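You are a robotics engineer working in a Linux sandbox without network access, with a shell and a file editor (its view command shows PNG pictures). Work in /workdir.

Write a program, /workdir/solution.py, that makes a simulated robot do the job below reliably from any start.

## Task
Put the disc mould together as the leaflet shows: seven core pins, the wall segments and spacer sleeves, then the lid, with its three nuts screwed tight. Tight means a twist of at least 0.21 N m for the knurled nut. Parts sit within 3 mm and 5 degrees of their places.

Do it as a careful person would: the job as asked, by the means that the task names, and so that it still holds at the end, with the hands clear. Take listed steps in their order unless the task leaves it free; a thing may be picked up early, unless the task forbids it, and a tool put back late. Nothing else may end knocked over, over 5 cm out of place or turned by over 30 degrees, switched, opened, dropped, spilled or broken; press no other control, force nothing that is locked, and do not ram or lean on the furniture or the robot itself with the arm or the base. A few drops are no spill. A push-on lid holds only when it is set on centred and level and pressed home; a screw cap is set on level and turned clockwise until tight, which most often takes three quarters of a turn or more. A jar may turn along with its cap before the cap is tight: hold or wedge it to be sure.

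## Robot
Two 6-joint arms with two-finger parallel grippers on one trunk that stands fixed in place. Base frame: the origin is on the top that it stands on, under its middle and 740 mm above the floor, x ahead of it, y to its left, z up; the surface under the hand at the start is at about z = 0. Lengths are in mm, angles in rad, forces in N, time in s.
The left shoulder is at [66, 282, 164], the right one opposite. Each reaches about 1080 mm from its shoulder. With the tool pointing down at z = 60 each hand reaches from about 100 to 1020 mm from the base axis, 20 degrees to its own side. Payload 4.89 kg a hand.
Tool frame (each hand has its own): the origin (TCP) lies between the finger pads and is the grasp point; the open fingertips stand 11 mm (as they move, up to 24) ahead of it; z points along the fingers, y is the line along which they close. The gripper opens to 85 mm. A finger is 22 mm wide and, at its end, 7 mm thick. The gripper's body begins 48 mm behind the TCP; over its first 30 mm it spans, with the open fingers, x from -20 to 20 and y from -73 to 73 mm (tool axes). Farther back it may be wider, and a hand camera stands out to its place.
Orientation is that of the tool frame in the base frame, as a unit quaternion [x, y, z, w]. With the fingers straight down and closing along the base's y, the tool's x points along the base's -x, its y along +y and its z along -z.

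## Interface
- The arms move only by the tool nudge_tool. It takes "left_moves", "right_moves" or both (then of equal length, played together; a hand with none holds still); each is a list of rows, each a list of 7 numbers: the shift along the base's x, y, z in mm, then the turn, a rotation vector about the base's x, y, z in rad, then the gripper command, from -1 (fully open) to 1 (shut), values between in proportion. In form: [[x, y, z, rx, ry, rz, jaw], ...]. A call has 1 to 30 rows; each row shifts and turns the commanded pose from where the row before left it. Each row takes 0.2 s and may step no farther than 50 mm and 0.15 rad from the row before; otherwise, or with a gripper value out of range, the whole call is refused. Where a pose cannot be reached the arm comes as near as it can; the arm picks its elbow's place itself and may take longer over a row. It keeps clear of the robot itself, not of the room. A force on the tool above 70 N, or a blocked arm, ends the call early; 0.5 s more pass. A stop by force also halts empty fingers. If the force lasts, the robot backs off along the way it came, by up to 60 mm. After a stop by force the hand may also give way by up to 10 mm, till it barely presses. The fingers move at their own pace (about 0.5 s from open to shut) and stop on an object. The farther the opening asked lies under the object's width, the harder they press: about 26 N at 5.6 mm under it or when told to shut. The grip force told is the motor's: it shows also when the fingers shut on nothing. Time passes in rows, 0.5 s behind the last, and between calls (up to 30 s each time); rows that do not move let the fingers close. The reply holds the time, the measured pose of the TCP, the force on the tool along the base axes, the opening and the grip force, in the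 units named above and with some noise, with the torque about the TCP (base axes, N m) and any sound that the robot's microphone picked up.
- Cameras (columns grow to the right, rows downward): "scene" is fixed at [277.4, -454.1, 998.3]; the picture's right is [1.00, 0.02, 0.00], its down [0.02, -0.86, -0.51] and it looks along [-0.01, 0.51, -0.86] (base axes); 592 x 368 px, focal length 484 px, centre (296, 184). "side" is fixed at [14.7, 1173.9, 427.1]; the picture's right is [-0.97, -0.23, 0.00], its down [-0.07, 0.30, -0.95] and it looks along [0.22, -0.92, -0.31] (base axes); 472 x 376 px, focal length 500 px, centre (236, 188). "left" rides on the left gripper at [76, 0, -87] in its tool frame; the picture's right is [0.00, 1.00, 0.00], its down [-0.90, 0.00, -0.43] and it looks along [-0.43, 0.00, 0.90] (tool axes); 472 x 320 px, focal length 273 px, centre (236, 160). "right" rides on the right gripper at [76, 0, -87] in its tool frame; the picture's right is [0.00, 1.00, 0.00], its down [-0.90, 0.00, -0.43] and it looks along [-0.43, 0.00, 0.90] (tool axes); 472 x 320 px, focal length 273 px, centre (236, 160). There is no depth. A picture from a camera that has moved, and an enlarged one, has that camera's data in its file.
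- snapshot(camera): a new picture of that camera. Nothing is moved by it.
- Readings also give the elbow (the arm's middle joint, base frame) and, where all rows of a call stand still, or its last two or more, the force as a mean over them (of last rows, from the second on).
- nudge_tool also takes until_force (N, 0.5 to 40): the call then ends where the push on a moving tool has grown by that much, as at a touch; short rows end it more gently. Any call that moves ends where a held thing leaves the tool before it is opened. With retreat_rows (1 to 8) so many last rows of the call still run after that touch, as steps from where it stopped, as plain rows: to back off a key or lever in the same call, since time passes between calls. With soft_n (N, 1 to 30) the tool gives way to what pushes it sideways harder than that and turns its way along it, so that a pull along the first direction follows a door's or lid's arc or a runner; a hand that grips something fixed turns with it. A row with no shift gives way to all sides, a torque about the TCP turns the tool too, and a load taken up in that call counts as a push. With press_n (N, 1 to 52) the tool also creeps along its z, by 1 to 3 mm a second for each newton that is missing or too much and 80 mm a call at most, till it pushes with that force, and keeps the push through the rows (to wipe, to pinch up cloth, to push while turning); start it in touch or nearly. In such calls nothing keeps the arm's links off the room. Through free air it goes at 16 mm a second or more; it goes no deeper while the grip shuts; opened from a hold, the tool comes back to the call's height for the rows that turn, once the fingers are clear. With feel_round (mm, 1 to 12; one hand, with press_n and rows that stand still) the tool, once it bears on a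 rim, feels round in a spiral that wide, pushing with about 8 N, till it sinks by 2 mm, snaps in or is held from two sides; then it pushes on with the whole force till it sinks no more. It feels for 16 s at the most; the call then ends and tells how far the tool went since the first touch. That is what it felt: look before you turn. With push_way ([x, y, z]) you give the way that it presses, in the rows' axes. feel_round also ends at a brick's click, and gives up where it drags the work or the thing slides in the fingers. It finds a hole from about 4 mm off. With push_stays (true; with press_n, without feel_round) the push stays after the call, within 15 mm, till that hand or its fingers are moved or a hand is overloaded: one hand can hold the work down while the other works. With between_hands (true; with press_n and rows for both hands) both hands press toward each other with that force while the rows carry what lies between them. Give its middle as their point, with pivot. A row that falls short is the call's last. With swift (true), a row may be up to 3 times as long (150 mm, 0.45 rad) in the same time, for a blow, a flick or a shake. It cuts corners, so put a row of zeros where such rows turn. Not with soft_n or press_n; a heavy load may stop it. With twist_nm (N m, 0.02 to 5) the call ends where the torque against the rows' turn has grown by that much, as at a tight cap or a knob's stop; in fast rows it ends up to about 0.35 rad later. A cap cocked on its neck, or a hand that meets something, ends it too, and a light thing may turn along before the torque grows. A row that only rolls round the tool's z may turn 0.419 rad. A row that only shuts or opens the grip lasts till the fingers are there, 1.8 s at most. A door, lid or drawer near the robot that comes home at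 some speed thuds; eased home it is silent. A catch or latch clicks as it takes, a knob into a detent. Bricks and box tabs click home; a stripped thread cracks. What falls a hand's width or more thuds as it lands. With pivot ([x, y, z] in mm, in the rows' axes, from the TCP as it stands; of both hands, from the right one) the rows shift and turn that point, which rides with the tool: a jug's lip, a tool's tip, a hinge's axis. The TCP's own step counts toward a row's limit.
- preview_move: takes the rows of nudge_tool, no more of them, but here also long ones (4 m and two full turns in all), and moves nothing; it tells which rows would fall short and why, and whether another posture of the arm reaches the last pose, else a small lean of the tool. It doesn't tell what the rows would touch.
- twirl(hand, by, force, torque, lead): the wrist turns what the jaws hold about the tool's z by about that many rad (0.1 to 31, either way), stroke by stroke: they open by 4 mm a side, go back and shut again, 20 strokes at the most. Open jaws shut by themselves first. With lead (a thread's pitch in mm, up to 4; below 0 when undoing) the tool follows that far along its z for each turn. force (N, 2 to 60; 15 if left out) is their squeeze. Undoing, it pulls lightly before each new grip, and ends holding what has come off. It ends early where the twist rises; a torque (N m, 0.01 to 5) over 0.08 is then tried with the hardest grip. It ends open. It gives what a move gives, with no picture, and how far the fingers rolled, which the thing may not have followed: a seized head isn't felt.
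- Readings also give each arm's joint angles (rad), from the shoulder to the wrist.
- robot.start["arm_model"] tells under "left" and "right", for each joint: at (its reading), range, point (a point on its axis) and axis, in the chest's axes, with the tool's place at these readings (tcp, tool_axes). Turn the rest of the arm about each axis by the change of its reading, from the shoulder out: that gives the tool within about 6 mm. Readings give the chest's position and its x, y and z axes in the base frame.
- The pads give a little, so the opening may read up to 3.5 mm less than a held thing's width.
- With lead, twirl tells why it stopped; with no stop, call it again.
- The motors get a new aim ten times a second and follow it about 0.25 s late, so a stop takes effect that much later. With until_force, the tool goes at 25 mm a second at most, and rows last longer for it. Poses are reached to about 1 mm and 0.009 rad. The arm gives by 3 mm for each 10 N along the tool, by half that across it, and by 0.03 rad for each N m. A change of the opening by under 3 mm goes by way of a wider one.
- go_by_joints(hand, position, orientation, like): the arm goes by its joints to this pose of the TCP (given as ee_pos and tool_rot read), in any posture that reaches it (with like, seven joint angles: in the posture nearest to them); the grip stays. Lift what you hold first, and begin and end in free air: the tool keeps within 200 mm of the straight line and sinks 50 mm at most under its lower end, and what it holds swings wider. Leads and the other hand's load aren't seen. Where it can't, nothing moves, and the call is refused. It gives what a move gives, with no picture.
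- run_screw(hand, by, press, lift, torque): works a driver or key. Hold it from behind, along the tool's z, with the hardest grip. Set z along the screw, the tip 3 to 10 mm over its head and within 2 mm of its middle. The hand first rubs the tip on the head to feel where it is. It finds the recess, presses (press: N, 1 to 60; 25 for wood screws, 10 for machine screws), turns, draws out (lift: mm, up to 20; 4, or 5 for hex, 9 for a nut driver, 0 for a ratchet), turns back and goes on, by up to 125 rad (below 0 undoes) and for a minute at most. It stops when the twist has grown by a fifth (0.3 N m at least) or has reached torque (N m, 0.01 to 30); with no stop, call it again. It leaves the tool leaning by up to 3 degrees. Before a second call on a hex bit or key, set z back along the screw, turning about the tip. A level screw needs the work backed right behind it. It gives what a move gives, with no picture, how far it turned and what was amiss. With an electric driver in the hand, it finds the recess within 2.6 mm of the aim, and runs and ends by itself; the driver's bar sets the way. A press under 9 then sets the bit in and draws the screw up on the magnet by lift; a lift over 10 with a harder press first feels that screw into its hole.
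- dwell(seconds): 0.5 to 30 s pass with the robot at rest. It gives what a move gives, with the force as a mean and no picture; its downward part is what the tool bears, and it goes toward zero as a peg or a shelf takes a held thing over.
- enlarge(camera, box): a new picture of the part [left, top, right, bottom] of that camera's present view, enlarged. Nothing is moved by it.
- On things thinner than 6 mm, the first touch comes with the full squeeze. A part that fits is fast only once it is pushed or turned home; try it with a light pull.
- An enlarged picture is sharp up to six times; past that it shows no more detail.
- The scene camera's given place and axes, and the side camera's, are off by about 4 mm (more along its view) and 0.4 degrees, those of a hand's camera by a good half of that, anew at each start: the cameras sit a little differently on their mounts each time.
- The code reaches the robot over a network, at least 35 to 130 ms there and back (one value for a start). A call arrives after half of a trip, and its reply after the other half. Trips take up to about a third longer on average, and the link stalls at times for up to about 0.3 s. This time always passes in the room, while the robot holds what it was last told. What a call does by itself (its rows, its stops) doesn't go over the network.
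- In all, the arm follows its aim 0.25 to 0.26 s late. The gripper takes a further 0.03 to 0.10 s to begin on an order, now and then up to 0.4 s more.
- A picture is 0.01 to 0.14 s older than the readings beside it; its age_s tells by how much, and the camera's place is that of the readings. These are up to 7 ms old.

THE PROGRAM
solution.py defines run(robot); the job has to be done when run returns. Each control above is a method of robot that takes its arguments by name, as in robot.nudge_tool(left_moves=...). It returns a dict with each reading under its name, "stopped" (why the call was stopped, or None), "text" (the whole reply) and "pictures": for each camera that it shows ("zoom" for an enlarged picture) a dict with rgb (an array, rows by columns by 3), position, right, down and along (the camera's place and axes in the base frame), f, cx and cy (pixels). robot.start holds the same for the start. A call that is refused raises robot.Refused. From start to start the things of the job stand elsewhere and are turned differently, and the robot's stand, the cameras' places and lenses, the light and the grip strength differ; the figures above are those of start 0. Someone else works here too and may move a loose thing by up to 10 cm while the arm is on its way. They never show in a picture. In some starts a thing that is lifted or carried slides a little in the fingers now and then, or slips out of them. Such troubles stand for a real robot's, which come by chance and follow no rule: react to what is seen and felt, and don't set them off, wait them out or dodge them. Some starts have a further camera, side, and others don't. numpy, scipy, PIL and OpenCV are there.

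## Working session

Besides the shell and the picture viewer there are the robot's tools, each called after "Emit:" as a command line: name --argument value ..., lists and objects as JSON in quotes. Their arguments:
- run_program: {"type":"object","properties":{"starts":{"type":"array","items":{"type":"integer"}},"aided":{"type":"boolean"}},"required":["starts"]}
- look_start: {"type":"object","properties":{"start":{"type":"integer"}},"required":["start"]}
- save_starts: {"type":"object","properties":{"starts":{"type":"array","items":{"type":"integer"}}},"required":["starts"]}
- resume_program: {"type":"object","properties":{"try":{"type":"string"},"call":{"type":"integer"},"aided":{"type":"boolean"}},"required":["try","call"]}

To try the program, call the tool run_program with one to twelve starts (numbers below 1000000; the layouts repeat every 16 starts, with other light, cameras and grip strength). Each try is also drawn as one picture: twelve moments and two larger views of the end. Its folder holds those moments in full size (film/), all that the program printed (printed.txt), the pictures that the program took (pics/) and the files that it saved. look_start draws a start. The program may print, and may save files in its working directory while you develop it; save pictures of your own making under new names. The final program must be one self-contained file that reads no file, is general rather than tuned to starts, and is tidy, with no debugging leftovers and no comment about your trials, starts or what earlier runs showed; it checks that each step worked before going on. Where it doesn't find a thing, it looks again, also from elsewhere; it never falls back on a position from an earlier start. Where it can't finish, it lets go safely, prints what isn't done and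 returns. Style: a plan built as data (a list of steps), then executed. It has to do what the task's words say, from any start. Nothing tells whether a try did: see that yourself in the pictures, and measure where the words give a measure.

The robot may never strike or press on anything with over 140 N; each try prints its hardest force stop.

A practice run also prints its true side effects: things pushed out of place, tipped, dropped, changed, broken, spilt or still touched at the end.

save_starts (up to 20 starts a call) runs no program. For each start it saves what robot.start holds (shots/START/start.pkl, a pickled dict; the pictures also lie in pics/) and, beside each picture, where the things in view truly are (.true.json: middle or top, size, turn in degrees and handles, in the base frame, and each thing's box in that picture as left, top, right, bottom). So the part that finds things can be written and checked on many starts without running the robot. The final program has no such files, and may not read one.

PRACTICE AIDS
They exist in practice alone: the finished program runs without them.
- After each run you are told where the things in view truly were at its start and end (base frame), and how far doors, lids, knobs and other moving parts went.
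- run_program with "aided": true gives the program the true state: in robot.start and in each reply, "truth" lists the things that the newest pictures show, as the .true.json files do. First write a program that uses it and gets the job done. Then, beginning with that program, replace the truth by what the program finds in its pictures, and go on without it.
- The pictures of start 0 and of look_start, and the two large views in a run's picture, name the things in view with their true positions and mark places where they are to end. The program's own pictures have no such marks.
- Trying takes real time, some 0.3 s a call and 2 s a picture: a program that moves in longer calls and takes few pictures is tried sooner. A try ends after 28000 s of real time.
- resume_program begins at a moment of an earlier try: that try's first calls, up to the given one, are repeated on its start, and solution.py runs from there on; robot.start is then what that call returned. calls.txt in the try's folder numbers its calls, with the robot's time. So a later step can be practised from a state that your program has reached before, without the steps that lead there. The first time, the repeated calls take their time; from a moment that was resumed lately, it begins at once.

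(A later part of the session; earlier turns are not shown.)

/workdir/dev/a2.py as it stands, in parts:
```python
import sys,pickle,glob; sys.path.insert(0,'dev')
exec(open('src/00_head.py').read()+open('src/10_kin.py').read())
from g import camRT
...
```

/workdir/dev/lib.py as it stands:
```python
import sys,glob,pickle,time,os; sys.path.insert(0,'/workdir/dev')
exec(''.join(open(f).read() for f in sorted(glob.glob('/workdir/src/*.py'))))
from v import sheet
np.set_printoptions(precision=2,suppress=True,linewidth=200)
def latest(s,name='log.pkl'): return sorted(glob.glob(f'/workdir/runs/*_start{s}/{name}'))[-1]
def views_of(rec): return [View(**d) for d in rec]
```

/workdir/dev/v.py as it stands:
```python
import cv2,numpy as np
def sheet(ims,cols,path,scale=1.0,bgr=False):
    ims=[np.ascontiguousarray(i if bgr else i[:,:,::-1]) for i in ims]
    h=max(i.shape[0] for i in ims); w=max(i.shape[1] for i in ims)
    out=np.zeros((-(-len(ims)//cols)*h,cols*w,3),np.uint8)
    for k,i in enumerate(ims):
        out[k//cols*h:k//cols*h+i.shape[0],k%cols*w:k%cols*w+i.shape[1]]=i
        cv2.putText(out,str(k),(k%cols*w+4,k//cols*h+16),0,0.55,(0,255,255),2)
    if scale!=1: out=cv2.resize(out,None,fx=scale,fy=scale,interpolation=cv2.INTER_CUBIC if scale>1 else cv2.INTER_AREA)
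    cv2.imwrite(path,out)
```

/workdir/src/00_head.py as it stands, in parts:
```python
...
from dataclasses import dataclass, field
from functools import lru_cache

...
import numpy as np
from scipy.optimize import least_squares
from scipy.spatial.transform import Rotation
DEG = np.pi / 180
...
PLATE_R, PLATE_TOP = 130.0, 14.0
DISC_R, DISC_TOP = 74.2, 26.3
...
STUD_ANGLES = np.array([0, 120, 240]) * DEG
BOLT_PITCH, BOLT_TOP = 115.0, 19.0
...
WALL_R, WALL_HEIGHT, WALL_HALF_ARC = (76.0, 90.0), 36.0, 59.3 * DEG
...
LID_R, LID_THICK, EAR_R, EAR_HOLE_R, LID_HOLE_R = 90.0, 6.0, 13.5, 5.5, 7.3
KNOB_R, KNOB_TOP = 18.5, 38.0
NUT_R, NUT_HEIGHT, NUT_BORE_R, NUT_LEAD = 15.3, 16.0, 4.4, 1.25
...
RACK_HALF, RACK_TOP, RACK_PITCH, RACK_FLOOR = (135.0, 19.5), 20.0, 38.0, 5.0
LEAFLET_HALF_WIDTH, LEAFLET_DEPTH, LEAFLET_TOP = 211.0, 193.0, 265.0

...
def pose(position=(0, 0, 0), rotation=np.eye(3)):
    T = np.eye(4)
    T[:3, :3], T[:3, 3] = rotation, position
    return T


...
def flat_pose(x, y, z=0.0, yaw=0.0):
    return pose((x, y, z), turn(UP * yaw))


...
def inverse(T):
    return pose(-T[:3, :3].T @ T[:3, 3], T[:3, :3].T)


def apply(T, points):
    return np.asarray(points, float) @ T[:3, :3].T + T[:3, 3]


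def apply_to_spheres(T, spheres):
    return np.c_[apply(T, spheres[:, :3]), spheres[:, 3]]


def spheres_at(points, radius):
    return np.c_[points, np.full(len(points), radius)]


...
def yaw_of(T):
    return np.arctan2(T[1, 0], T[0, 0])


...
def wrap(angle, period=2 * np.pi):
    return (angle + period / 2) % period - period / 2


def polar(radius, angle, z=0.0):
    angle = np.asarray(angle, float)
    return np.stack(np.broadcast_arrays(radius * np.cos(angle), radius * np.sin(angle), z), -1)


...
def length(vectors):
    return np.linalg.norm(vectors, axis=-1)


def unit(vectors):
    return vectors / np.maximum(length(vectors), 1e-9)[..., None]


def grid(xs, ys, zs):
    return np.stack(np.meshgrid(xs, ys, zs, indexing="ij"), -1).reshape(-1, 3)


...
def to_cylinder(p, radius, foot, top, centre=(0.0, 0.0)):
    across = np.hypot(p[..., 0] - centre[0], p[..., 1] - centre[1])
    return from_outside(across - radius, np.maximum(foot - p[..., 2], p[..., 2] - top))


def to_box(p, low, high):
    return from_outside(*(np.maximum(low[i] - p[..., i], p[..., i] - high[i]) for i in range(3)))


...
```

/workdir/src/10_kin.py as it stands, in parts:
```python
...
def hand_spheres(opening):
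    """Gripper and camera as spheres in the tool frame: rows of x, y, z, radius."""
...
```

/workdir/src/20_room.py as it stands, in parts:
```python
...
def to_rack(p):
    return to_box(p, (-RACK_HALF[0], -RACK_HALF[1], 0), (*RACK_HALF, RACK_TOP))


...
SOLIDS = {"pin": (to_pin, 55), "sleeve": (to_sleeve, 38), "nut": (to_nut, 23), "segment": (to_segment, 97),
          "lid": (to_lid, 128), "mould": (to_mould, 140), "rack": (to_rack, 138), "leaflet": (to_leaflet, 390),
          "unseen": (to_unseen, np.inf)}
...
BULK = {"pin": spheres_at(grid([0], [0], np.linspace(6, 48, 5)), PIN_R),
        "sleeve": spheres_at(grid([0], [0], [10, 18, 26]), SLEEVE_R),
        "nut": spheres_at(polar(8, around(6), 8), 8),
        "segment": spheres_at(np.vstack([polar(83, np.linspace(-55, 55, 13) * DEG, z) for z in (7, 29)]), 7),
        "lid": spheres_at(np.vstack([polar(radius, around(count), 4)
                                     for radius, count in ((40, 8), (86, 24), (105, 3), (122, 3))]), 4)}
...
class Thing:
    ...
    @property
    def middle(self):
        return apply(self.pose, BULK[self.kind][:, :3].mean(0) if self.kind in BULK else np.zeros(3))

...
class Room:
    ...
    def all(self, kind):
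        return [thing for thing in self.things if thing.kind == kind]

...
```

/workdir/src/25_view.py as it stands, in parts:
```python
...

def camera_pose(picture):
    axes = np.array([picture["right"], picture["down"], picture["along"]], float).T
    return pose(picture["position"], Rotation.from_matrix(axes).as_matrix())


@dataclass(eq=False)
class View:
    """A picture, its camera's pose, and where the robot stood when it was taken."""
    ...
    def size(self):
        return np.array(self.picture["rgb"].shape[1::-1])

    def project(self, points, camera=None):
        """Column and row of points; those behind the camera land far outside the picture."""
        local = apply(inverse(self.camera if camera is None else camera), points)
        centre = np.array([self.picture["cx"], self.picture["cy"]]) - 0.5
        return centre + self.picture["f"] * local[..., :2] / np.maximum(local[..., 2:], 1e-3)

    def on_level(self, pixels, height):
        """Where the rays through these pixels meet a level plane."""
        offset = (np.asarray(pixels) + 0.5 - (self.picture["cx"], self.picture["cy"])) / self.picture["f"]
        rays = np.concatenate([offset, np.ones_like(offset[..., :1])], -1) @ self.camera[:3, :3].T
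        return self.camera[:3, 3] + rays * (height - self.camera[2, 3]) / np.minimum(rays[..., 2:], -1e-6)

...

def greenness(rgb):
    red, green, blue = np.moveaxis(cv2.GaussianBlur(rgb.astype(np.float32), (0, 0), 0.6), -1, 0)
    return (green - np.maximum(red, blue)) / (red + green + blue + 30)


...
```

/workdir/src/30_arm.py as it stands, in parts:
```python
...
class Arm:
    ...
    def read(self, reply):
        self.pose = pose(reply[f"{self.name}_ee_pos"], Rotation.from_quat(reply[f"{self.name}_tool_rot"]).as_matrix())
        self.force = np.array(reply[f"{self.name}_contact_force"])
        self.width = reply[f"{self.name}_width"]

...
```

View /workdir/dev/a.png

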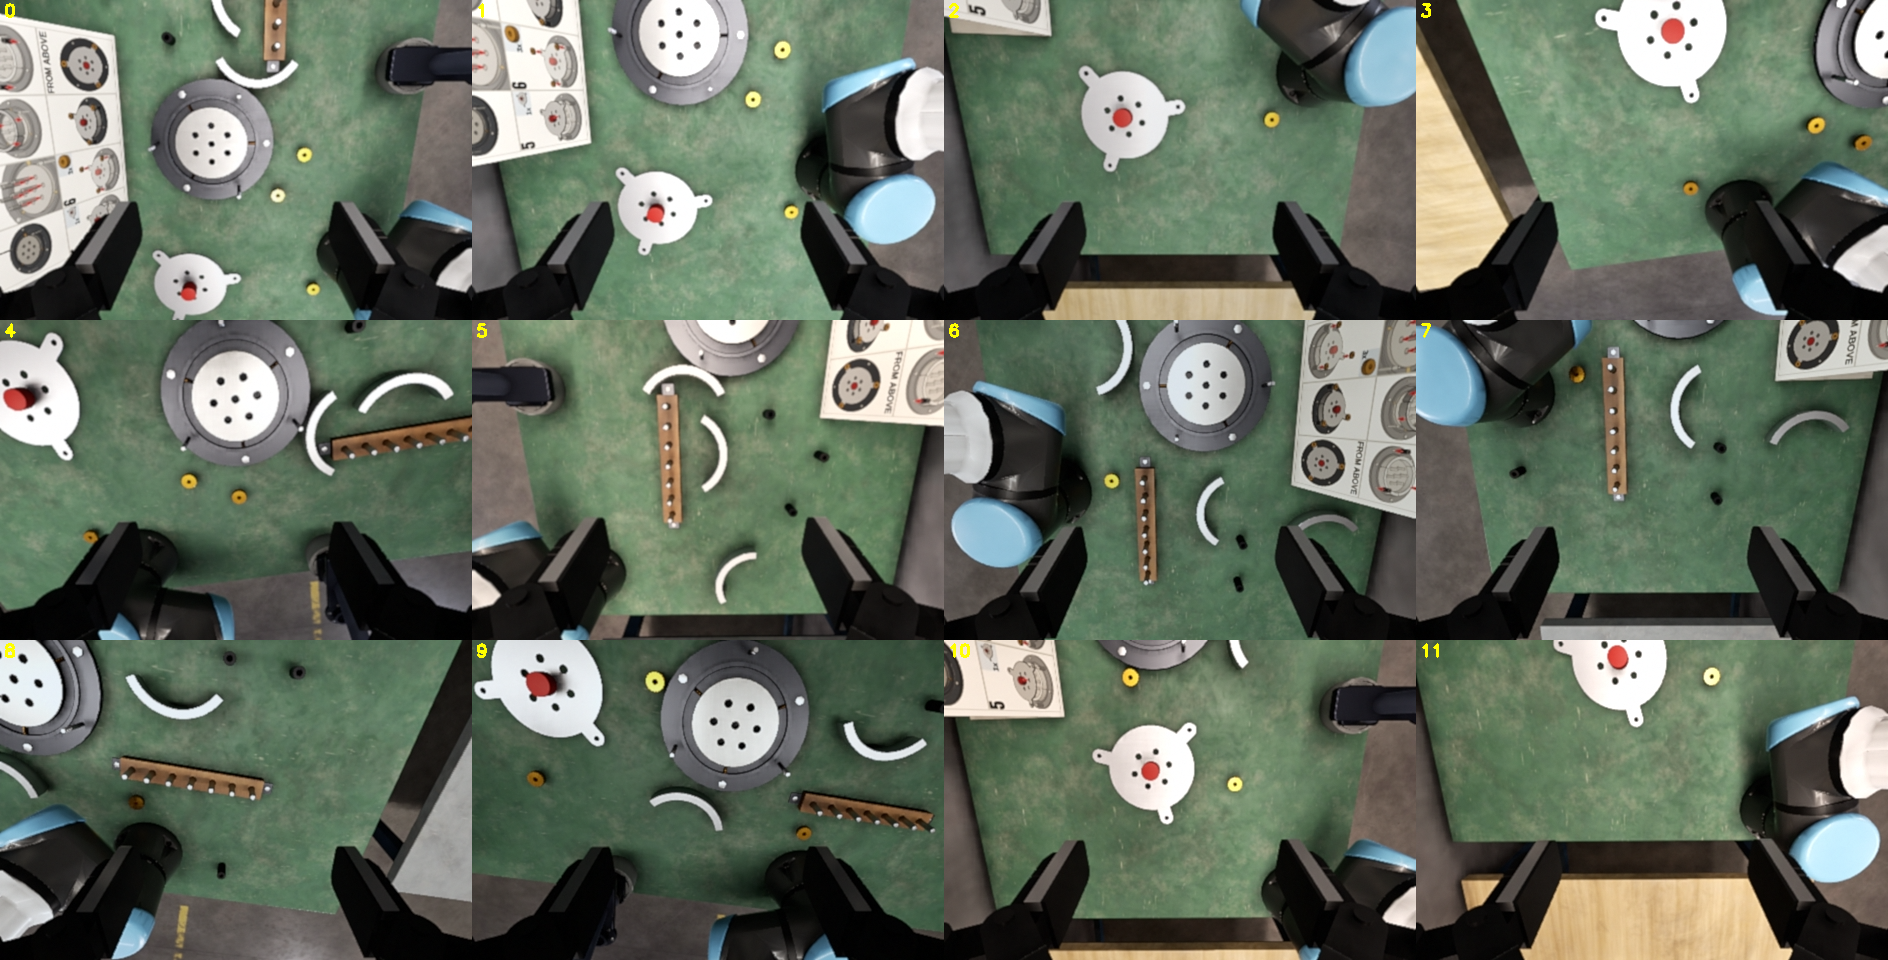

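```bash
cd /workdir && python - <<'E'
s=open('src/25_view.py').read()
i=s.index('\n\ndef greenness')
s=s[:i]+'''
    def shows(self, points, margin=2):
        pixels = self.project(points)
        return ((pixels > margin) & (pixels < self.size - 1 - margin)).all(-1)

    def cover(self, mask, spheres):
        """Mark the convex hull of these spheres in a mask."""
        points = (spheres[:, None, :3] + spheres[:, None, 3:] * BALL).reshape(-1, 3)
        points = points[apply(inverse(self.camera), points)[:, 2] > 10]
        if len(points) > 2:
            cv2.fillConvexPoly(mask, cv2.convexHull(np.clip(self.project(points), -3e4, 3e4).astype(np.int32)), 1)

    @cached_property
    def robot_mask(self):
        """The pixels that the robot itself may fill."""
        mask = np.zeros(self.size[::-1], np.uint8)
        hand = hand_spheres(round(self.opening))
        for side in (-1, 1):
            finger = hand[(side * hand[:, 1] > 0) & (hand[:, 2] > -60)]
            for piece in (finger[finger[:, 3] < 6], finger[finger[:, 3] > 2]):
                self.cover(mask, apply_to_spheres(self.tool, piece + (0, 0, 0, 1)))
        for start, end, radius in self.robot:
            self.cover(mask, spheres_at(np.linspace(start, end, 8), radius + 3))
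        return mask

    def things_mask(self, things):
        """The pixels that these things may fill."""
        mask = np.zeros(self.size[::-1], np.uint8)
        for thing in things:
            points, spacing = filling(thing.kind)
            points = apply(thing.pose, points)
            points = points[self.shows(points, 0)]
            if len(points):
                spots = np.zeros_like(mask)
                spots[tuple(np.round(self.project(points)).astype(int).T[::-1])] = 1
                spread = int(spacing * self.picture["f"] / length(points - self.camera[:3, 3]).min()) + 1
                mask |= cv2.dilate(spots, cv2.getStructuringElement(cv2.MORPH_ELLIPSE, (2 * spread + 1,) * 2))
        return mask

    @cached_property
    def colours(self):
        """For each colour class, how well each pixel fits it, from 0 to 1."""
        rgb = self.picture["rgb"].astype(np.float32)
        red, green, blue = np.moveaxis(rgb, -1, 0)
        tint, total = greenness(rgb), rgb.sum(-1) + 30
        bench = tint > 0.6 * np.percentile(tint, 95)
        bench = ramp(tint / max(np.median(tint[bench]), 0.04), 0.15, 0.5)
        light = rgb.max(-1) / np.median(green[bench > 0.5] if bench.max() > 0.5 else green)
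        warm = ramp((red - blue) / total, 0.05, 0.1) * ramp((red - green) / total, -0.04, -0.015)
        crimson = ramp((red - 1.5 * green) / total, 0.0, 0.08)
        classes = {"bench": bench * (1 - warm), "warm": warm * (1 - crimson), "red": crimson,
                   "pale": (1 - bench) * (1 - warm) * ramp(light, 0.7, 1.0),
                   "dark": ramp(light, 0.62, 0.42) * (1 - 0.7 * bench)}
        return {**classes, **{"not " + name: 1 - fit for name, fit in classes.items()}}


def ramp(value, zero, one):
    return np.clip((value - zero) / (one - zero), 0, 1)


@lru_cache(maxsize=None)
def filling(kind):
    """Points that fill the skin of a solid, and their spacing."""
    solid, extent = SOLIDS[kind]
    spacing = max(3.0, extent / 40)
    marks = np.arange(-extent, extent, spacing)
    points = grid(marks, marks, marks[marks >= 0])
    return points[np.abs(solid(points)) < 0.6 * spacing], spacing
'''+s[i:]
s=s.replace('''def camera_pose''','''BALL = 1.06 * unit(np.delete(grid(*[(-1.0, 0.0, 1.0)] * 3), 13, axis=0))


def camera_pose''',1)
s=s.replace("cv2.GaussianBlur(rgb.astype(np.float32), (0, 0), 0.6)","cv2.GaussianBlur(np.float32(rgb), (0, 0), 0.6)")
open('src/25_view.py','w').write(s)
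s=open('src/00_head.py').read()
s=s.replace("import lru_cache","import cached_property, lru_cache")
open('src/00_head.py','w').write(s)
s=open('src/20_room.py').read()
s=s.replace('''    return to_box(p, (-RACK_HALF[0], -RACK_HALF[1], 0), (*RACK_HALF, RACK_TOP))''','''    tabs = to_box(p, (-RACK_TABS[0], -RACK_TABS[1], 0), (*RACK_TABS, 8))
    return np.minimum(tabs, to_box(p, (-RACK_HALF[0], -RACK_HALF[1], 0), (*RACK_HALF, RACK_TOP)))''').replace("(to_rack, 138)","(to_rack, 160)")
open('src/20_room.py','w').write(s)
s=open('src/00_head.py').read()
s=s.replace("LEAFLET_HALF_WIDTH, LEAFLET_DEPTH, LEAFLET_TOP =","RACK_TABS = (157.0, 11.0)\nLEAFLET_HALF_WIDTH, LEAFLET_DEPTH, LEAFLET_TOP =")
open('src/00_head.py','w').write(s)
E
cat > src/40_find.py <<'E'


# ---------------------------------------------------------------- finding things on the bench

CELL = 3.0
MAP_XS, MAP_YS = np.arange(-120, 840, CELL), np.arange(-960, 960, CELL)
INSIDE = (-np.inf, 0)


def to_bolts(p):
    return np.min([to_cylinder(p, 6, 0, BOLT_TOP, polar(BOLT_PITCH, a + 60 * DEG)) for a in STUD_ANGLES], axis=0)


def to_leaflet_foot(p):
    return to_box(p, (0, -LEAFLET_HALF_WIDTH, 0), (25, LEAFLET_HALF_WIDTH, 9))


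def to_leaflet_front(p):
    return np.maximum(to_leaflet_foot(p) - 20, p[..., 0] - 15) * (to_leaflet_foot(p) > 2)


@dataclass
class Look:
    """How a thing looks from above. Each layer names a colour, a height, a solid, and the
    range of distances from that solid's section at that height where the colour is expected."""
    kind: str
    layers: list
    yaws: tuple = (0.0,)
    rest: np.ndarray = field(default_factory=pose)


def degrees(stop, step):
    return np.arange(0, stop, step) * DEG


LOOKS = [
    Look("leaflet", [("pale", 3, to_leaflet_foot, INSIDE), ("bench", 1, to_leaflet_front, INSIDE)],
         degrees(91, 2) - 45 * DEG),
    Look("mould", [("pale", DISC_TOP, to_mould, INSIDE), ("not bench", PLATE_TOP, to_mould, INSIDE),
                   ("bench", PLATE_TOP, to_mould, (3, 15)), ("pale", BOLT_TOP, to_bolts, INSIDE)], degrees(120, 3)),
    Look("rack", [("warm", RACK_TOP, to_rack, INSIDE), ("not warm", RACK_TOP, to_rack, (2, 10)),
                  ("bench", RACK_TOP, to_rack, (10, 25))], degrees(180, 2)),
    Look("lid", [("red", KNOB_TOP, to_lid, INSIDE), ("pale", LID_THICK, to_lid, INSIDE),
                 ("bench", LID_THICK, to_lid, (2, 12))], degrees(120, 3)),
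    Look("segment", [("pale", WALL_HEIGHT, to_segment, INSIDE), ("not pale", WALL_HEIGHT, to_segment, (3, 12))],
         degrees(360, 3)),
    Look("nut", [("warm", NUT_HEIGHT, to_nut, INSIDE), ("bench", NUT_HEIGHT, to_nut, (5, 13))]),
    Look("sleeve", [("dark", 30, to_sleeve, INSIDE), ("dark", 8, to_sleeve, INSIDE), ("bench", 19, to_sleeve, (8, 18))]),
]


class Maps:
    """What a set of views shows on level planes over the bench, leaving out the robot and known things."""

    def __init__(self, views, known):
        self.views = views
        self.masks = [view.robot_mask | view.things_mask(known) for view in views]
        self.layers = {}

    def layer(self, colour, height):
        if (colour, height) not in self.layers:
            points = grid(MAP_XS, MAP_YS, [height]).reshape(len(MAP_XS), len(MAP_YS), 3)
            total, count = np.zeros((2,) + points.shape[:2], np.float32)
            for view, mask in zip(self.views, self.masks):
                pixels = np.float32(np.clip(view.project(points), -9, 9999))
                free = np.float32(1 - mask)
                total += cv2.remap(np.float32(view.colours[colour]) * free, pixels, None, cv2.INTER_LINEAR)
                count += cv2.remap(free, pixels, None, cv2.INTER_LINEAR)
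            unseen = 0.5 if colour == "bench" or colour.startswith("not") else 0.1
            self.layers[colour, height] = (total + 0.05 * unseen) / (count + 0.05)
        return self.layers[colour, height]

    def scores(self, look):
        """For each cell, the best fit of a look there (0 to 1) and its yaw."""
        reach = int(min(SOLIDS[look.kind][1], 230) / CELL) + 8
        marks = np.arange(-reach, reach + 1) * CELL
        best, best_yaw = np.zeros((2, len(MAP_XS), len(MAP_YS)))
        for yaw in look.yaws:
            score = 1.0
            for colour, height, solid, (near, far) in look.layers:
                distance = solid(apply(inverse(flat_pose(0, 0, 0, yaw) @ look.rest), grid(marks, marks, [height - 0.5])))
                kernel = np.float32((near < distance) & (distance < far)).reshape(len(marks), -1)
                fit = cv2.filter2D(self.layer(colour, height), -1, kernel / kernel.sum(), borderType=cv2.BORDER_CONSTANT)
                score = score * np.maximum(fit, 0) ** (1 / len(look.layers))
            best_yaw[score > best] = yaw
            best = np.maximum(best, score)
        return best, best_yaw

    def find(self, kind, count):
        """The best separate matches of a kind, as (score, thing)."""
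        found = []
        for look in (look for look in LOOKS if look.kind == kind):
            score, yaw = self.scores(look)
            peaks = np.argwhere((score == cv2.dilate(score, np.ones((7, 7)))) & (score > 0.2))
            found += [(score[i, j], Thing(kind, flat_pose(MAP_XS[i], MAP_YS[j], 0, yaw[i, j]) @ look.rest)) for i, j in peaks]
        kept = []
        for score, thing in sorted(found, key=lambda match: -match[0]):
            if len(kept) < count and all(other.distance(thing.grip_point) > 8 for _, other in kept):
                kept.append((score, thing))
        return kept
E
python - <<'E'
s=open('/workdir/src/20_room.py').read()
s=s.replace('''    def middle(self):
        return apply(self.pose, BULK[self.kind][:, :3].mean(0) if self.kind in BULK else np.zeros(3))''','''    def grip_point(self):
        """A point inside the thing, near its middle."""
        return apply(self.pose, {"segment": (83, 0, 18), "pin": (0, 0, 27), "sleeve": (0, 0, 18)}.get(self.kind, (0, 0, 5)))''')
open('/workdir/src/20_room.py','w').write(s)
E
cat >> dev/lib.py <<'E'
import json
KIND={'core pin':'pin','wall segment':'segment','spacer sleeve':'sleeve','mould lid':'lid','knurled nut':'nut','leaflet':'leaflet'}
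def truth_pose(t):
    k=KIND.get(t['name']); c=np.array(t['centre'],float); a=(t['yaw']+90)*DEG
    if k=='segment': c=c-polar(64,a)
    if k=='lid': c=c-polar(18.3,a)
    return k,flat_pose(c[0],c[1],t['foot_top_z'][0],a)
def truth_start(s):
    out=[]
    for f in glob.glob(f'/workdir/shots/{s%16}/pics/*.true.json'):
        for t in json.load(open(f))['things']:
            k,T=truth_pose(t)
            if k and not any(kk==k and length(TT[:3,3]-T[:3,3])<5 for kk,TT in out): out.append((k,T))
    return out
E
cat > dev/a3.py <<'E'
from lib import *
ims=[]
for s in map(int,sys.argv[1:]):
    R=pickle.load(open(f'runs/010_start{s}/log.pkl','rb')); V=[View(**r['view']) for r in R]; tr=truth_start(s)
    if os.environ.get('FEW'): V=V[:3]+V[5:8]
    known=[]; t0=time.time(); print(s,end=': ')
    for kind,n in (('leaflet',1),('mould',1),('rack',1),('lid',1),('segment',3),('nut',3),('sleeve',3)):
        M=Maps(V,known); F=M.find(kind,n+1); print(kind,end=' ')
        for i,(sc,th) in enumerate(F):
            c=[(length(T[:2,3]-th.pose[:2,3]),T) for k,T in tr if k==kind]; e=min(c,key=lambda x:x[0]) if c and kind!='leaflet' else None
            if i>=n: print(f'[{sc:.2f}]',end=' ')
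            elif e: print(f'{sc:.2f}({e[0]:.0f}'+(f',{wrap(yaw_of(e[1])-yaw_of(th.pose),2*np.pi/3)/DEG:.0f}' if kind in('lid','segment') else '')+')',end=' ')
            else: print(f'{sc:.2f}({th.pose[0,3]:.0f},{th.pose[1,3]:.0f},{yaw_of(th.pose)/DEG:.0f})',end=' ')
        known+=[th for sc,th in F[:n]]
        if kind=='rack': known+=[Thing('pin',known[-1].pose@pose((38*i,0,5))) for i in range(-3,4)]
    print(round(time.time()-t0))
M=Maps(V,known)
for v,m in zip(V,M.masks):
    im=v.picture['rgb'].copy(); cv2.drawContours(im,cv2.findContours(m,cv2.RETR_LIST,cv2.CHAIN_APPROX_NONE)[0],-1,(255,0,0),1); ims.append(im)
sheet(ims[:8],4,'dev/a.png')
E
python dev/a3.py 0 9 12
```

```text
0: leaflet 0.92(564,231,-1) [0.68] mould 0.94(381,198,0) [0.73] rack 0.92(255,-99,90) [0.54] lid 0.91(4,-1) [0.25] segment 0.96(3,-2) 0.94(1,0) 0.91(3,1) [0.67] nut 0.81(1) 0.73(341) 0.68(3) [0.49] sleeve 0.72(1) 0.67(453) 0.67(1) [0.66] 43
9: leaflet 0.95(567,-198,1) [0.67] mould 0.96(378,-201,0) [0.81] rack 0.92(255,-501,90) [0.57] lid 0.88(3,-0) [0.22] segment 0.96(2,-1) 0.95(3,0) 0.93(3,0) [0.61] nut 0.91(2) 0.90(3) 0.86(295) [0.55] sleeve 0.69(1) 0.68(4) 0.68(1057) [0.67] 42
12: leaflet 0.95(573,153,-3) [0.62] mould 0.94(381,153,0) [0.80] rack 0.83(258,-147,90) [0.59] lid 0.90(3,1) [0.25] segment 0.94(2,0) 0.93(5,0) 0.93(2,1) [0.59] nut 0.98(267) 0.96(3) 0.90(1) [0.55] sleeve 0.70(3) 0.70(225) 0.67(337) [0.66] 41
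```

View /workdir/dev/a.png

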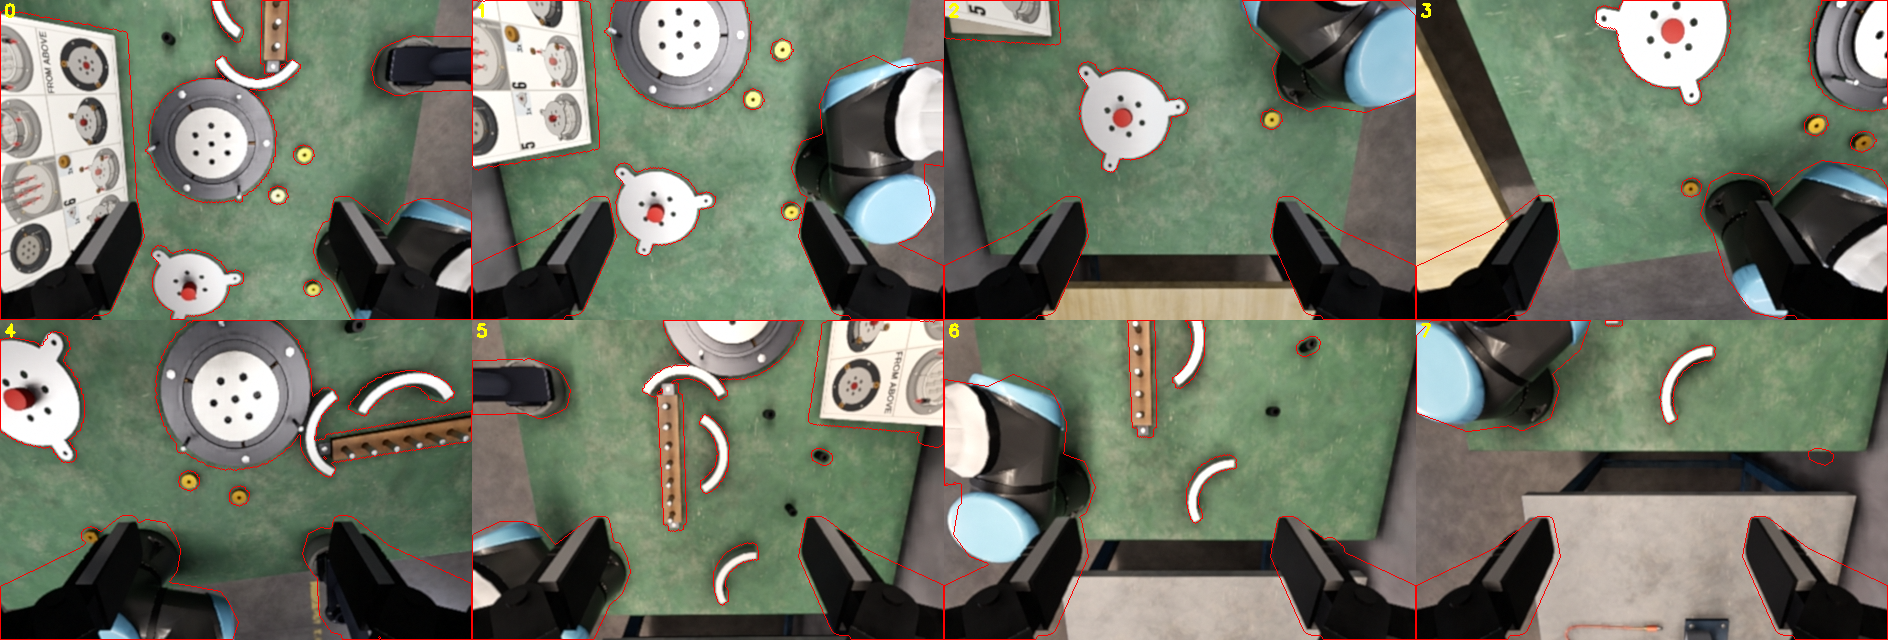

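```bash
cd /workdir && python - <<'E'
s=open('src/40_find.py').read()
a=s.index('class Maps:'); b=s.index('    def find(')
s=s[:a]+'''@lru_cache(maxsize=None)
def kernels(look):
    """The cells of each layer of a look, at yaw 0."""
    reach = int(min(SOLIDS[look.kind][1], 230) / CELL) + 8
    marks = np.arange(-reach, reach + 1) * CELL
    result = []
    for _, height, solid, (near, far) in look.layers:
        distance = solid(apply(inverse(look.rest), grid(marks, marks, [height - 0.5])))
        result.append(np.float32((near < distance) & (distance < far)).reshape(len(marks), -1))
    return result


class Maps:
    """What a set of views shows on level planes over the bench, leaving out the robot and known things."""

    def __init__(self, views, known=()):
        self.views = views
        self.free = [np.float32(1 - (view.robot_mask | view.things_mask(known))) for view in views]
        self.layers = {}

    def flatten(self, view, image, height):
        cell_to_base = np.array([[0, CELL, MAP_XS[0]], [CELL, 0, MAP_YS[0]], [0, 0, height], [0, 0, 1]])
        to_camera = inverse(view.camera)[:3] @ cell_to_base
        flat = cv2.warpPerspective(image, view.lens @ to_camera, (len(MAP_YS), len(MAP_XS)),
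                                   flags=cv2.INTER_LINEAR | cv2.WARP_INVERSE_MAP)
        depth = to_camera[2, 0] * np.arange(len(MAP_YS)) + to_camera[2, 1] * np.arange(len(MAP_XS))[:, None]
        return flat * (depth + to_camera[2, 2] > 0)

    def layer(self, colour, height):
        if (colour, height) not in self.layers:
            pairs = list(zip(self.views, self.free))
            total = sum(self.flatten(view, np.float32(view.colours[colour]) * free, height) for view, free in pairs)
            count = sum(self.flatten(view, free, height) for view, free in pairs)
            unseen = 0.5 if colour == "bench" or colour.startswith("not") else 0.1
            self.layers[colour, height] = (total + 0.05 * unseen) / (count + 0.05)
        return self.layers[colour, height]

    def bench(self):
        """The lowest and highest x and y of the bench top."""
        green = cv2.morphologyEx(np.uint8(self.layer("bench", 0) > 0.6), cv2.MORPH_OPEN, np.ones((7, 7)))
        return np.percentile(np.argwhere(green), [0.1, 99.9], axis=0) * CELL + (MAP_XS[0], MAP_YS[0])

    def scores(self, look):
        """For each cell, the best fit of a look there (0 to 1) and its yaw."""
        best, best_yaw = np.zeros((2, len(MAP_XS), len(MAP_YS)))
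        for yaw in look.yaws:
            score = 1.0
            for (colour, height, *_), kernel in zip(look.layers, kernels(look)):
                spin = cv2.getRotationMatrix2D((len(kernel) // 2,) * 2, yaw / DEG, 1)
                kernel = cv2.warpAffine(kernel, spin, kernel.shape)
                score = score * cv2.filter2D(self.layer(colour, height), -1, kernel / kernel.sum())
            best_yaw[score > best] = yaw
            best = np.maximum(best, score)
        return best ** (1 / len(look.layers)), best_yaw

'''+'''    def find(self, kind, count, bench):
        """The best separate matches of a kind on the bench, as (score, thing)."""
        found = []
        for look in (look for look in LOOKS if look.kind == kind):
            score, yaw = self.scores(look)
            for i, j in np.argwhere((score == cv2.dilate(score, np.ones((7, 7)))) & (score > 0.3)):
                thing = Thing(kind, flat_pose(MAP_XS[i], MAP_YS[j], 0, yaw[i, j]) @ look.rest)
                if (bench[0] < thing.grip_point[:2]).all() and (thing.grip_point[:2] < bench[1]).all():
                    found.append((score[i, j], thing))
        kept = []
        for score, thing in sorted(found, key=lambda match: -match[0]):
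            if len(kept) < count and all(other.distance(thing.grip_point) > 8 for _, other in kept):
                kept.append((score, thing))
        return kept
'''
s=s.replace("@dataclass\nclass Look","@dataclass(eq=False)\nclass Look")
s=s.replace('''[("dark", 30, to_sleeve, INSIDE), ("dark", 8, to_sleeve, INSIDE), ("bench", 19, to_sleeve, (8, 18))]''','''[("dark", 26, to_sleeve, INSIDE), ("dark", 8, to_sleeve, INSIDE), ("bench", 19, to_sleeve, (8, 18))]''')
open('src/40_find.py','w').write(s)
s=open('src/25_view.py').read()
s=s.replace('''    def project(self, points, camera=None):
        """Column and row of points; those behind the camera land far outside the picture."""
        local = apply(inverse(self.camera if camera is None else camera), points)
        centre = np.array([self.picture["cx"], self.picture["cy"]]) - 0.5
        return centre + self.picture["f"] * local[..., :2] / np.maximum(local[..., 2:], 1e-3)
''','''    @cached_property
    def lens(self):
        f, cx, cy = (self.picture[key] for key in ("f", "cx", "cy"))
        return np.array([[f, 0, cx - 0.5], [0, f, cy - 0.5], [0, 0, 1]])

    def project(self, points, camera=None):
        """Column and row of points; those behind the camera land far outside the picture."""
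        local = apply(inverse(self.camera if camera is None else camera), points)
        return self.lens[:2, 2] + self.lens[0, 0] * local[..., :2] / np.maximum(local[..., 2:], 1e-3)
''')
s=s.replace('''        offset = (np.asarray(pixels) + 0.5 - (self.picture["cx"], self.picture["cy"])) / self.picture["f"]
''','''        offset = (pixels - self.lens[:2, 2]) / self.lens[0, 0]
''')
open('src/25_view.py','w').write(s)
s=open('dev/a3.py').read()
s=s.replace("known=[];","known=[]; B=Maps(V).bench(); print(B.ravel(),end='');").replace("M.find(kind,n+1)","M.find(kind,n+1,B)")
s=s[:s.index('M=Maps(V,known)\nfor')]+'''
    for sc,th in F[:3]:
        for v in V:
            if v.shows(th.grip_point,25) and not v.robot_mask[tuple(v.project(th.grip_point).astype(int)[::-1])]:
                c=tuple(map(float,v.project(th.grip_point))); f=lambda a:cv2.resize(cv2.getRectSubPix(a,(36,36),c),None,fx=2,fy=2)
                ims.append(np.vstack([f(v.picture['rgb'])]+[np.dstack([f(np.uint8(255*v.colours[k]))]*3) for k in('dark','bench')]))
sheet(ims[:75],25,'dev/a.png')
'''
open('dev/a3.py','w').write(s)
E
python dev/a3.py 0 1 9 12 14 15
```

```text
[ -60. -498.  792.  900.]0: leaflet 0.92(564,231,-1) [0.68] mould 0.94(381,198,0) [0.73] rack 0.92(255,-99,90) [0.55] lid 0.90(4,2) segment 0.94(3,-2) 0.93(1,0) 0.90(3,1) [0.67] nut 0.81(1) 0.73(341) 0.68(3) sleeve 0.73(1) 0.69(320) 0.67(3) [0.53] 37
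[-111. -753.  744.  645.]1: leaflet 0.95(525,-27,-1) [0.68] mould 0.95(330,-51,0) [0.75] rack 0.91(207,-351,90) [0.61] lid 0.88(3,0) segment 0.95(1,0) 0.95(2,0) 0.90(3,-3) [0.67] nut 0.92(3) 0.92(1) 0.91(112) [0.38] sleeve 0.63(637) 0.61(655) 0.60(2) [0.58] 37
[ -60. -903.  789.  498.]9: leaflet 0.96(567,-198,1) [0.68] mould 0.96(378,-201,0) [0.81] rack 0.92(255,-501,90) [0.57] lid 0.87(3,-0) segment 0.94(3,-3) 0.94(2,-1) 0.92(3,0) [0.59] nut 0.91(2) 0.90(3) 0.86(295) [0.38] sleeve 0.71(6) 0.69(1) 0.66(2) [0.53] 37
[ -54. -546.  792.  849.]12: leaflet 0.95(570,150,-3) [0.62] mould 0.94(381,153,0) [0.80] rack 0.83(258,-147,90) [0.58] lid 0.90(3,1) segment 0.94(2,0) 0.92(5,0) 0.92(2,-2) [0.60] nut 0.98(267) 0.96(3) 0.90(1) [0.35] sleeve 0.72(4) 0.67(4) 0.65(4) [0.63] 36
[ -60. -552.  792.  849.]14: leaflet 0.96(540,174,1) [0.67] mould 0.95(378,147,0) [0.81] rack 0.91(255,-150,90) [0.58] lid 0.86(1,1) segment 0.97(1,1) 0.96(1,-1) 0.95(3,0) [0.59] nut 0.96(2) 0.95(2) 0.94(116) sleeve 0.70(6) 0.67(4) 0.66(737) [0.63] 36
[ -54. -696.  786.  696.]15: leaflet 0.79(528,-21,9) [0.63] mould 0.84(378,0,0) [0.78] rack 0.80(255,-300,90) [0.66] lid 0.74(5,-0) segment 0.96(1,-2) 0.95(4,1) 0.94(1,0) [0.60] nut 0.81(200) 0.78(3) 0.77(2) [0.73] sleeve 0.73(2) 0.70(0) 0.61(595) [0.59] 36
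```

View /workdir/dev/a.png

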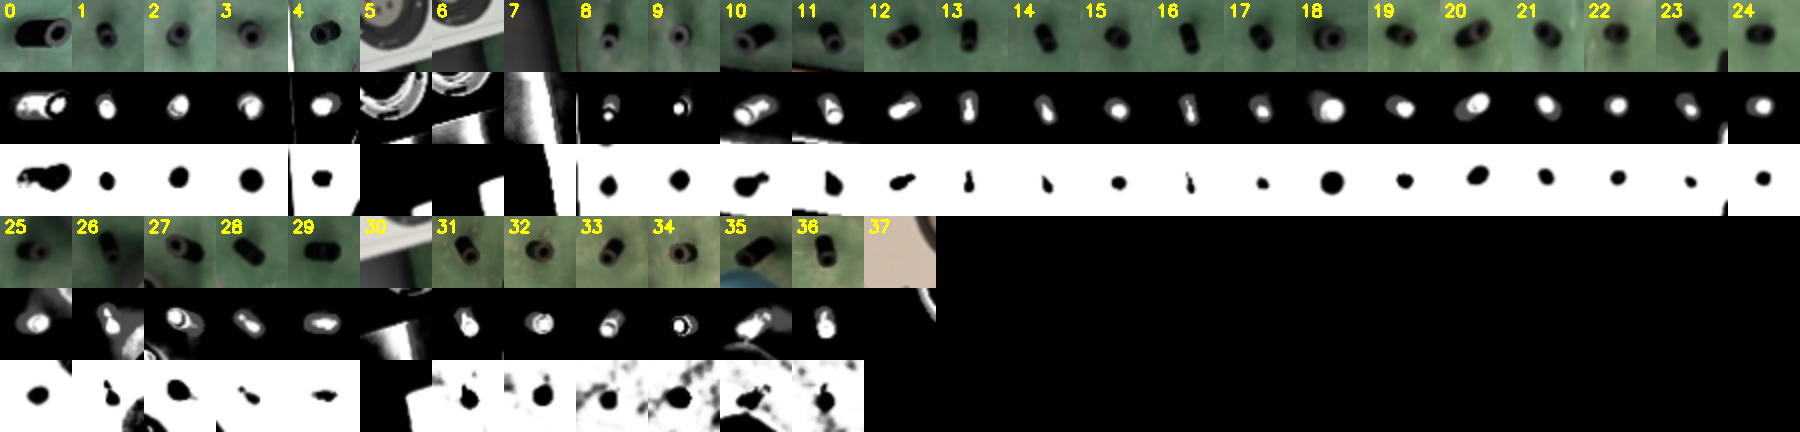

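```bash
cd /workdir && python - <<'E'
s=open('src/25_view.py').read()
a=s.index('        rgb = self.picture["rgb"].astype(np.float32)\n        red'); b=s.index('        return {**classes')
s=s[:a]+'''        rgb = np.float32(self.picture["rgb"])
        tint = greenness(rgb)
        rgb *= BENCH_COLOUR / np.maximum(np.median(rgb[tint >= min(0.6 * np.percentile(tint, 95), tint.max())], axis=0), 1)
        red, green, blue = np.moveaxis(rgb, -1, 0)
        total, light = rgb.sum(-1) + 30, rgb.max(-1)
        bench = ramp(greenness(rgb), 0.012, 0.04)
        warm = ramp((red - blue) / total, 0.05, 0.1) * ramp((red - green) / total, -0.04, -0.015)
        crimson = ramp((red - 1.5 * green) / total, 0.0, 0.08)
        nearby = np.float32(cv2.medianBlur(np.uint8(np.minimum(light, 255)), 45))
        classes = {"bench": bench * (1 - warm), "warm": warm * (1 - crimson), "red": crimson,
                   "pale": (1 - bench) * (1 - warm) * ramp(light, 75, 110),
                   "dark": ramp(light / (nearby + 1), 0.8, 0.55)}
'''+s[b:]
s=s.replace("BALL = ","BENCH_COLOUR = np.float32([76, 110, 84])\nBALL = ")
open('src/25_view.py','w').write(s)
s=open('src/40_find.py').read()
s=s.replace('''("bench", 19, to_sleeve, (8, 18))]''','''("not dark", 19, to_sleeve, (7, 15)),
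                    ("bench", 19, to_sleeve, (8, 25))]''')
open('src/40_find.py','w').write(s)
E
python -m cProfile -s tottime dev/a3.py 15 | head -20
```

```text
[ -60. -699.  786.  699.]15: leaflet 0.92(531,-21,9) [0.70] mould 0.95(378,0,0) [0.79] rack 0.93(255,-300,90) [0.52] lid 0.88(5,-0) segment 0.98(1,-2) 0.95(1,0) 0.95(4,1) [0.57] nut 0.86(3) 0.72(200) 0.71(3) [0.36] sleeve 0.93(0) 0.92(1) 0.86(3) [0.74] 37
         675659 function calls (659397 primitive calls) in 37.974 seconds

   Ordered by: internal time

   ncalls  tottime  percall  cumtime  percall filename:lineno(function)
      888   34.020    0.038   34.020    0.038 {filter2D}
     4612    0.638    0.000    0.638    0.000 {method 'reduce' of 'numpy.ufunc' objects}
      420    0.557    0.001    0.557    0.001 {warpPerspective}
        7    0.512    0.073   35.798    5.114 <string>:797(scores)
      420    0.355    0.001    0.938    0.002 <string>:775(flatten)
      888    0.119    0.000    0.119    0.000 {warpAffine}
      109    0.106    0.001    0.515    0.005 <string>:144(to_cylinder)
      616    0.099    0.000    0.222    0.000 _linalg.py:2623(norm)
      259    0.090    0.000    0.090    0.000 shape_base.py:380(stack)
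      134    0.080    0.001    0.622    0.005 <string>:138(from_outside)
     3825    0.075    0.000    0.077    0.000 <string>:79(apply)
       10    0.056    0.006    0.278    0.028 <string>:467(colours)
      292    0.053    0.000    0.053    0.000 {dilate}
      488    0.052    0.000    0.052    0.000 {built-in method marshal.loads}
```

```bash
cd /workdir && python - <<'E'
s=open('src/40_find.py').read()
a=s.index('    def scores('); b=s.index('    def find(')
s=s[:a]+'''    def scores(self, look):
        """For each cell, the best fit of a look there (0 to 1) and its yaw."""
        shape = (len(MAP_XS), len(MAP_YS))
        spectra = [fft.rfft2(np.float32(self.layer(colour, height))) for colour, height, *_ in look.layers]
        best, best_yaw = np.zeros((2, *shape))
        for yaw in look.yaws:
            score = 1.0
            for spectrum, kernel in zip(spectra, kernels(look)):
                reach = len(kernel) // 2
                kernel = cv2.warpAffine(kernel, cv2.getRotationMatrix2D((reach, reach), yaw / DEG, 1), kernel.shape)
                fit = fft.irfft2(spectrum * np.conj(fft.rfft2(kernel / kernel.sum(), shape)), shape)
                score = score * np.roll(fit, (reach, reach), (0, 1))
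            best_yaw[score > best] = yaw
            best = np.maximum(best, score)
        return best ** (1 / len(look.layers)), best_yaw

'''+s[b:]
open('src/40_find.py','w').write(s)
s=open('src/00_head.py').read()
s=s.replace("from scipy.optimize","from scipy import fft\nfrom scipy.optimize")
open('src/00_head.py','w').write(s)
s=open('dev/a3.py').read()
s=s.replace("if i>=n: print(f'[{sc:.2f}]',end=' ')","if i>=n: print(f'[{sc:.2f}'+(f' {th.pose[0,3]:.0f},{th.pose[1,3]:.0f}]' if kind=='sleeve' else ']'),end=' ')").replace("print(B.ravel(),end='');","")
open('dev/a3.py','w').write(s)
E
python dev/a3.py 0 1 2 3 5 7 9 10 11 12 14 15; FEW=1 python dev/a3.py 1 3 9 10 12 15
```

```text
0: leaflet 0.56(363,354,-45) [0.56] mould 0.48(-48,-165,63) [0.47] rack 0.91(255,-99,90) [0.48] lid 0.50(1,2) [0.33] segment 0.79(5,-2) 0.57(1,1) 0.55(374,-2) [0.55] nut 0.71(476) 0.67(2) 0.57(4) [0.44] sleeve 0.93(4) 0.92(1) 0.85(5) [0.76 609,222] 5
1: leaflet 0.67(528,-27,-1) [0.67] mould 0.92(330,-51,0) [0.69] rack 0.93(207,-351,90) [0.61] lid 0.86(3,0) segment 0.92(2,0) 0.91(1,0) 0.89(3,0) [0.64] nut 0.92(3) 0.92(1) 0.78(112) [0.44] sleeve 0.89(2) 0.86(2) 0.80(4) [0.69 681,-753] 4
2: leaflet 0.76(546,18,1) [0.63] mould 0.95(378,99,0) [0.73] rack 0.92(255,-201,90) [0.53] lid 0.91(4,0) segment 0.92(3,0) 0.92(4,1) 0.91(4,2) [0.62] nut 0.74(173) 0.70(0) 0.50(4) [0.45] sleeve 0.93(4) 0.83(1) 0.76(1) [0.72 30,339] 4
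3: leaflet 0.85(483,0,-1) [0.58] mould 0.96(330,0,0) [0.78] rack 0.91(207,-297,90) [0.54] lid 0.90(2,0) segment 0.93(2,-1) 0.90(4,0) 0.88(5,-2) [0.56] nut 0.91(2) 0.76(3) 0.54(1) [0.32] sleeve 0.85(5) 0.81(4) 0.77(12) [0.73 36,336] 4
5: leaflet 0.94(546,69,1) [0.67] mould 0.96(378,3,0) [0.78] rack 0.92(255,-297,90) [0.53] lid 0.89(2,0) segment 0.95(3,1) 0.94(4,0) 0.91(3,0) [0.63] nut 0.86(4) 0.68(186) 0.37(3) sleeve 0.95(4) 0.93(2) 0.91(2) [0.74 33,336] 4
7: leaflet 0.66(564,75,3) [0.62] mould 0.91(381,102,0) [0.72] rack 0.94(258,-201,90) [0.50] lid 0.90(2,-1) segment 0.95(1,0) 0.93(2,3) 0.91(1,-1) [0.61] nut 0.92(1) 0.76(122) 0.75(2) sleeve 0.96(1) 0.92(3) 0.74(4) [0.69 786,-186] 4
9: leaflet 0.74(570,-198,1) [0.68] mould 0.95(378,-201,0) [0.80] rack 0.93(255,-501,90) [0.56] lid 0.89(3,-0) segment 0.95(3,-3) 0.91(2,0) 0.89(2,-1) [0.58] nut 0.89(3) 0.73(297) 0.73(2) sleeve 0.94(1) 0.93(1) 0.91(1) [0.75 15,-339] 4
10: leaflet 0.74(279,165,-9) [0.66] mould 0.59(687,54,12) [0.55] rack 0.90(252,-297,90) [0.55] lid segment 0.84(7,0) 0.82(6,-2) 0.79(6,3) [0.63] nut 0.92(3) 0.92(83) 0.91(2) [0.33] sleeve 0.92(6) 0.88(6) 0.85(5) [0.68 786,234] 5
11: leaflet 0.86(519,-15,11) [0.67] mould 0.94(378,-102,0) [0.78] rack 0.93(255,-402,90) [0.52] lid 0.87(2,1) segment 0.96(6,-1) 0.95(4,1) 0.91(3,1) [0.63] nut 0.90(2) 0.83(4) 0.40(555) [0.39] sleeve 0.88(1) 0.87(2) 0.85(4) [0.70 24,342] 4
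12: leaflet 0.77(573,150,-3) [0.65] mould 0.91(381,153,0) [0.75] rack 0.87(258,-147,90) [0.55] lid 0.89(3,1) segment 0.94(2,0) 0.92(5,0) 0.92(2,-2) [0.57] nut 0.85(267) 0.77(5) 0.72(4) sleeve 0.97(3) 0.95(4) 0.95(6) [0.76 30,336] 4
14: leaflet 0.93(543,174,1) [0.68] mould 0.94(378,147,0) [0.80] rack 0.93(255,-150,90) [0.56] lid 0.87(1,1) segment 0.98(1,1) 0.96(1,2) 0.95(1,0) [0.58] nut 0.96(2) 0.95(116) 0.71(4) sleeve 0.94(3) 0.92(2) 0.92(1) [0.72 30,330] 4
15: leaflet 0.92(531,-21,9) [0.70] mould 0.95(378,0,0) [0.79] rack 0.93(255,-300,90) [0.52] lid 0.88(5,-0) segment 0.98(1,-2) 0.95(1,0) 0.95(4,1) [0.57] nut 0.86(3) 0.72(200) 0.71(3) [0.36] sleeve 0.93(0) 0.92(1) 0.86(3) [0.74 33,336] 4
1: leaflet 0.70(258,78,-27) [0.67] mould 0.58(735,-72,69) [0.57] rack 0.92(204,-348,90) [0.60] lid segment 0.94(4,0) 0.93(2,0) 0.91(1,0) [0.63] nut 0.96(6) 0.93(1) 0.48(109) sleeve 0.89(4) 0.78(4) 0.74(250) [0.72 108,339] 4
3: leaflet 0.85(486,3,-1) [0.61] mould 0.95(327,3,0) [0.79] rack 0.92(207,-297,90) [0.53] lid 0.88(2,0) segment 0.92(2,-1) 0.91(4,-2) 0.89(4,0) [0.59] nut 0.95(2) 0.53(1) sleeve 0.84(5) 0.77(4) 0.76(18) [0.73 24,-285] 4
9: leaflet 0.74(570,-198,1) [0.73] mould 0.95(378,-204,0) [0.80] rack 0.93(255,-504,90) [0.55] lid 0.90(3,-0) segment 0.97(3,-3) 0.95(5,0) 0.89(2,-1) [0.58] nut 0.91(297) 0.87(3) sleeve 0.93(4) 0.93(2) 0.92(7) [0.68 18,-792] 3
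10: leaflet 0.74(279,165,-9) [0.66] mould 0.59(687,54,12) [0.56] rack 0.94(249,-300,90) [0.54] lid segment 0.92(10,0) 0.91(9,1) 0.83(9,0) [0.65] nut 0.95(3) 0.95(3) 0.67(81) [0.33] sleeve 0.95(8) 0.94(6) 0.84(5) [0.68 786,234] 4
12: leaflet 0.77(573,150,-3) [0.68] mould 0.89(381,153,0) [0.75] rack 0.90(255,-147,90) [0.51] lid 0.89(3,1) segment 0.96(5,0) 0.95(5,0) 0.89(2,-2) [0.58] nut 0.77(267) sleeve 0.97(3) 0.96(2) 0.96(6) [0.66 282,51] 4
15: leaflet 0.92(531,-21,9) [0.70] mould 0.95(375,0,0) [0.80] rack 0.94(255,-300,90) [0.53] lid 0.90(5,-0) segment 0.97(1,-2) 0.96(1,0) 0.94(4,1) [0.60] nut 0.97(4) 0.40(204) sleeve 0.96(0) 0.96(2) 0.88(3) [0.63 618,-558] 3
```

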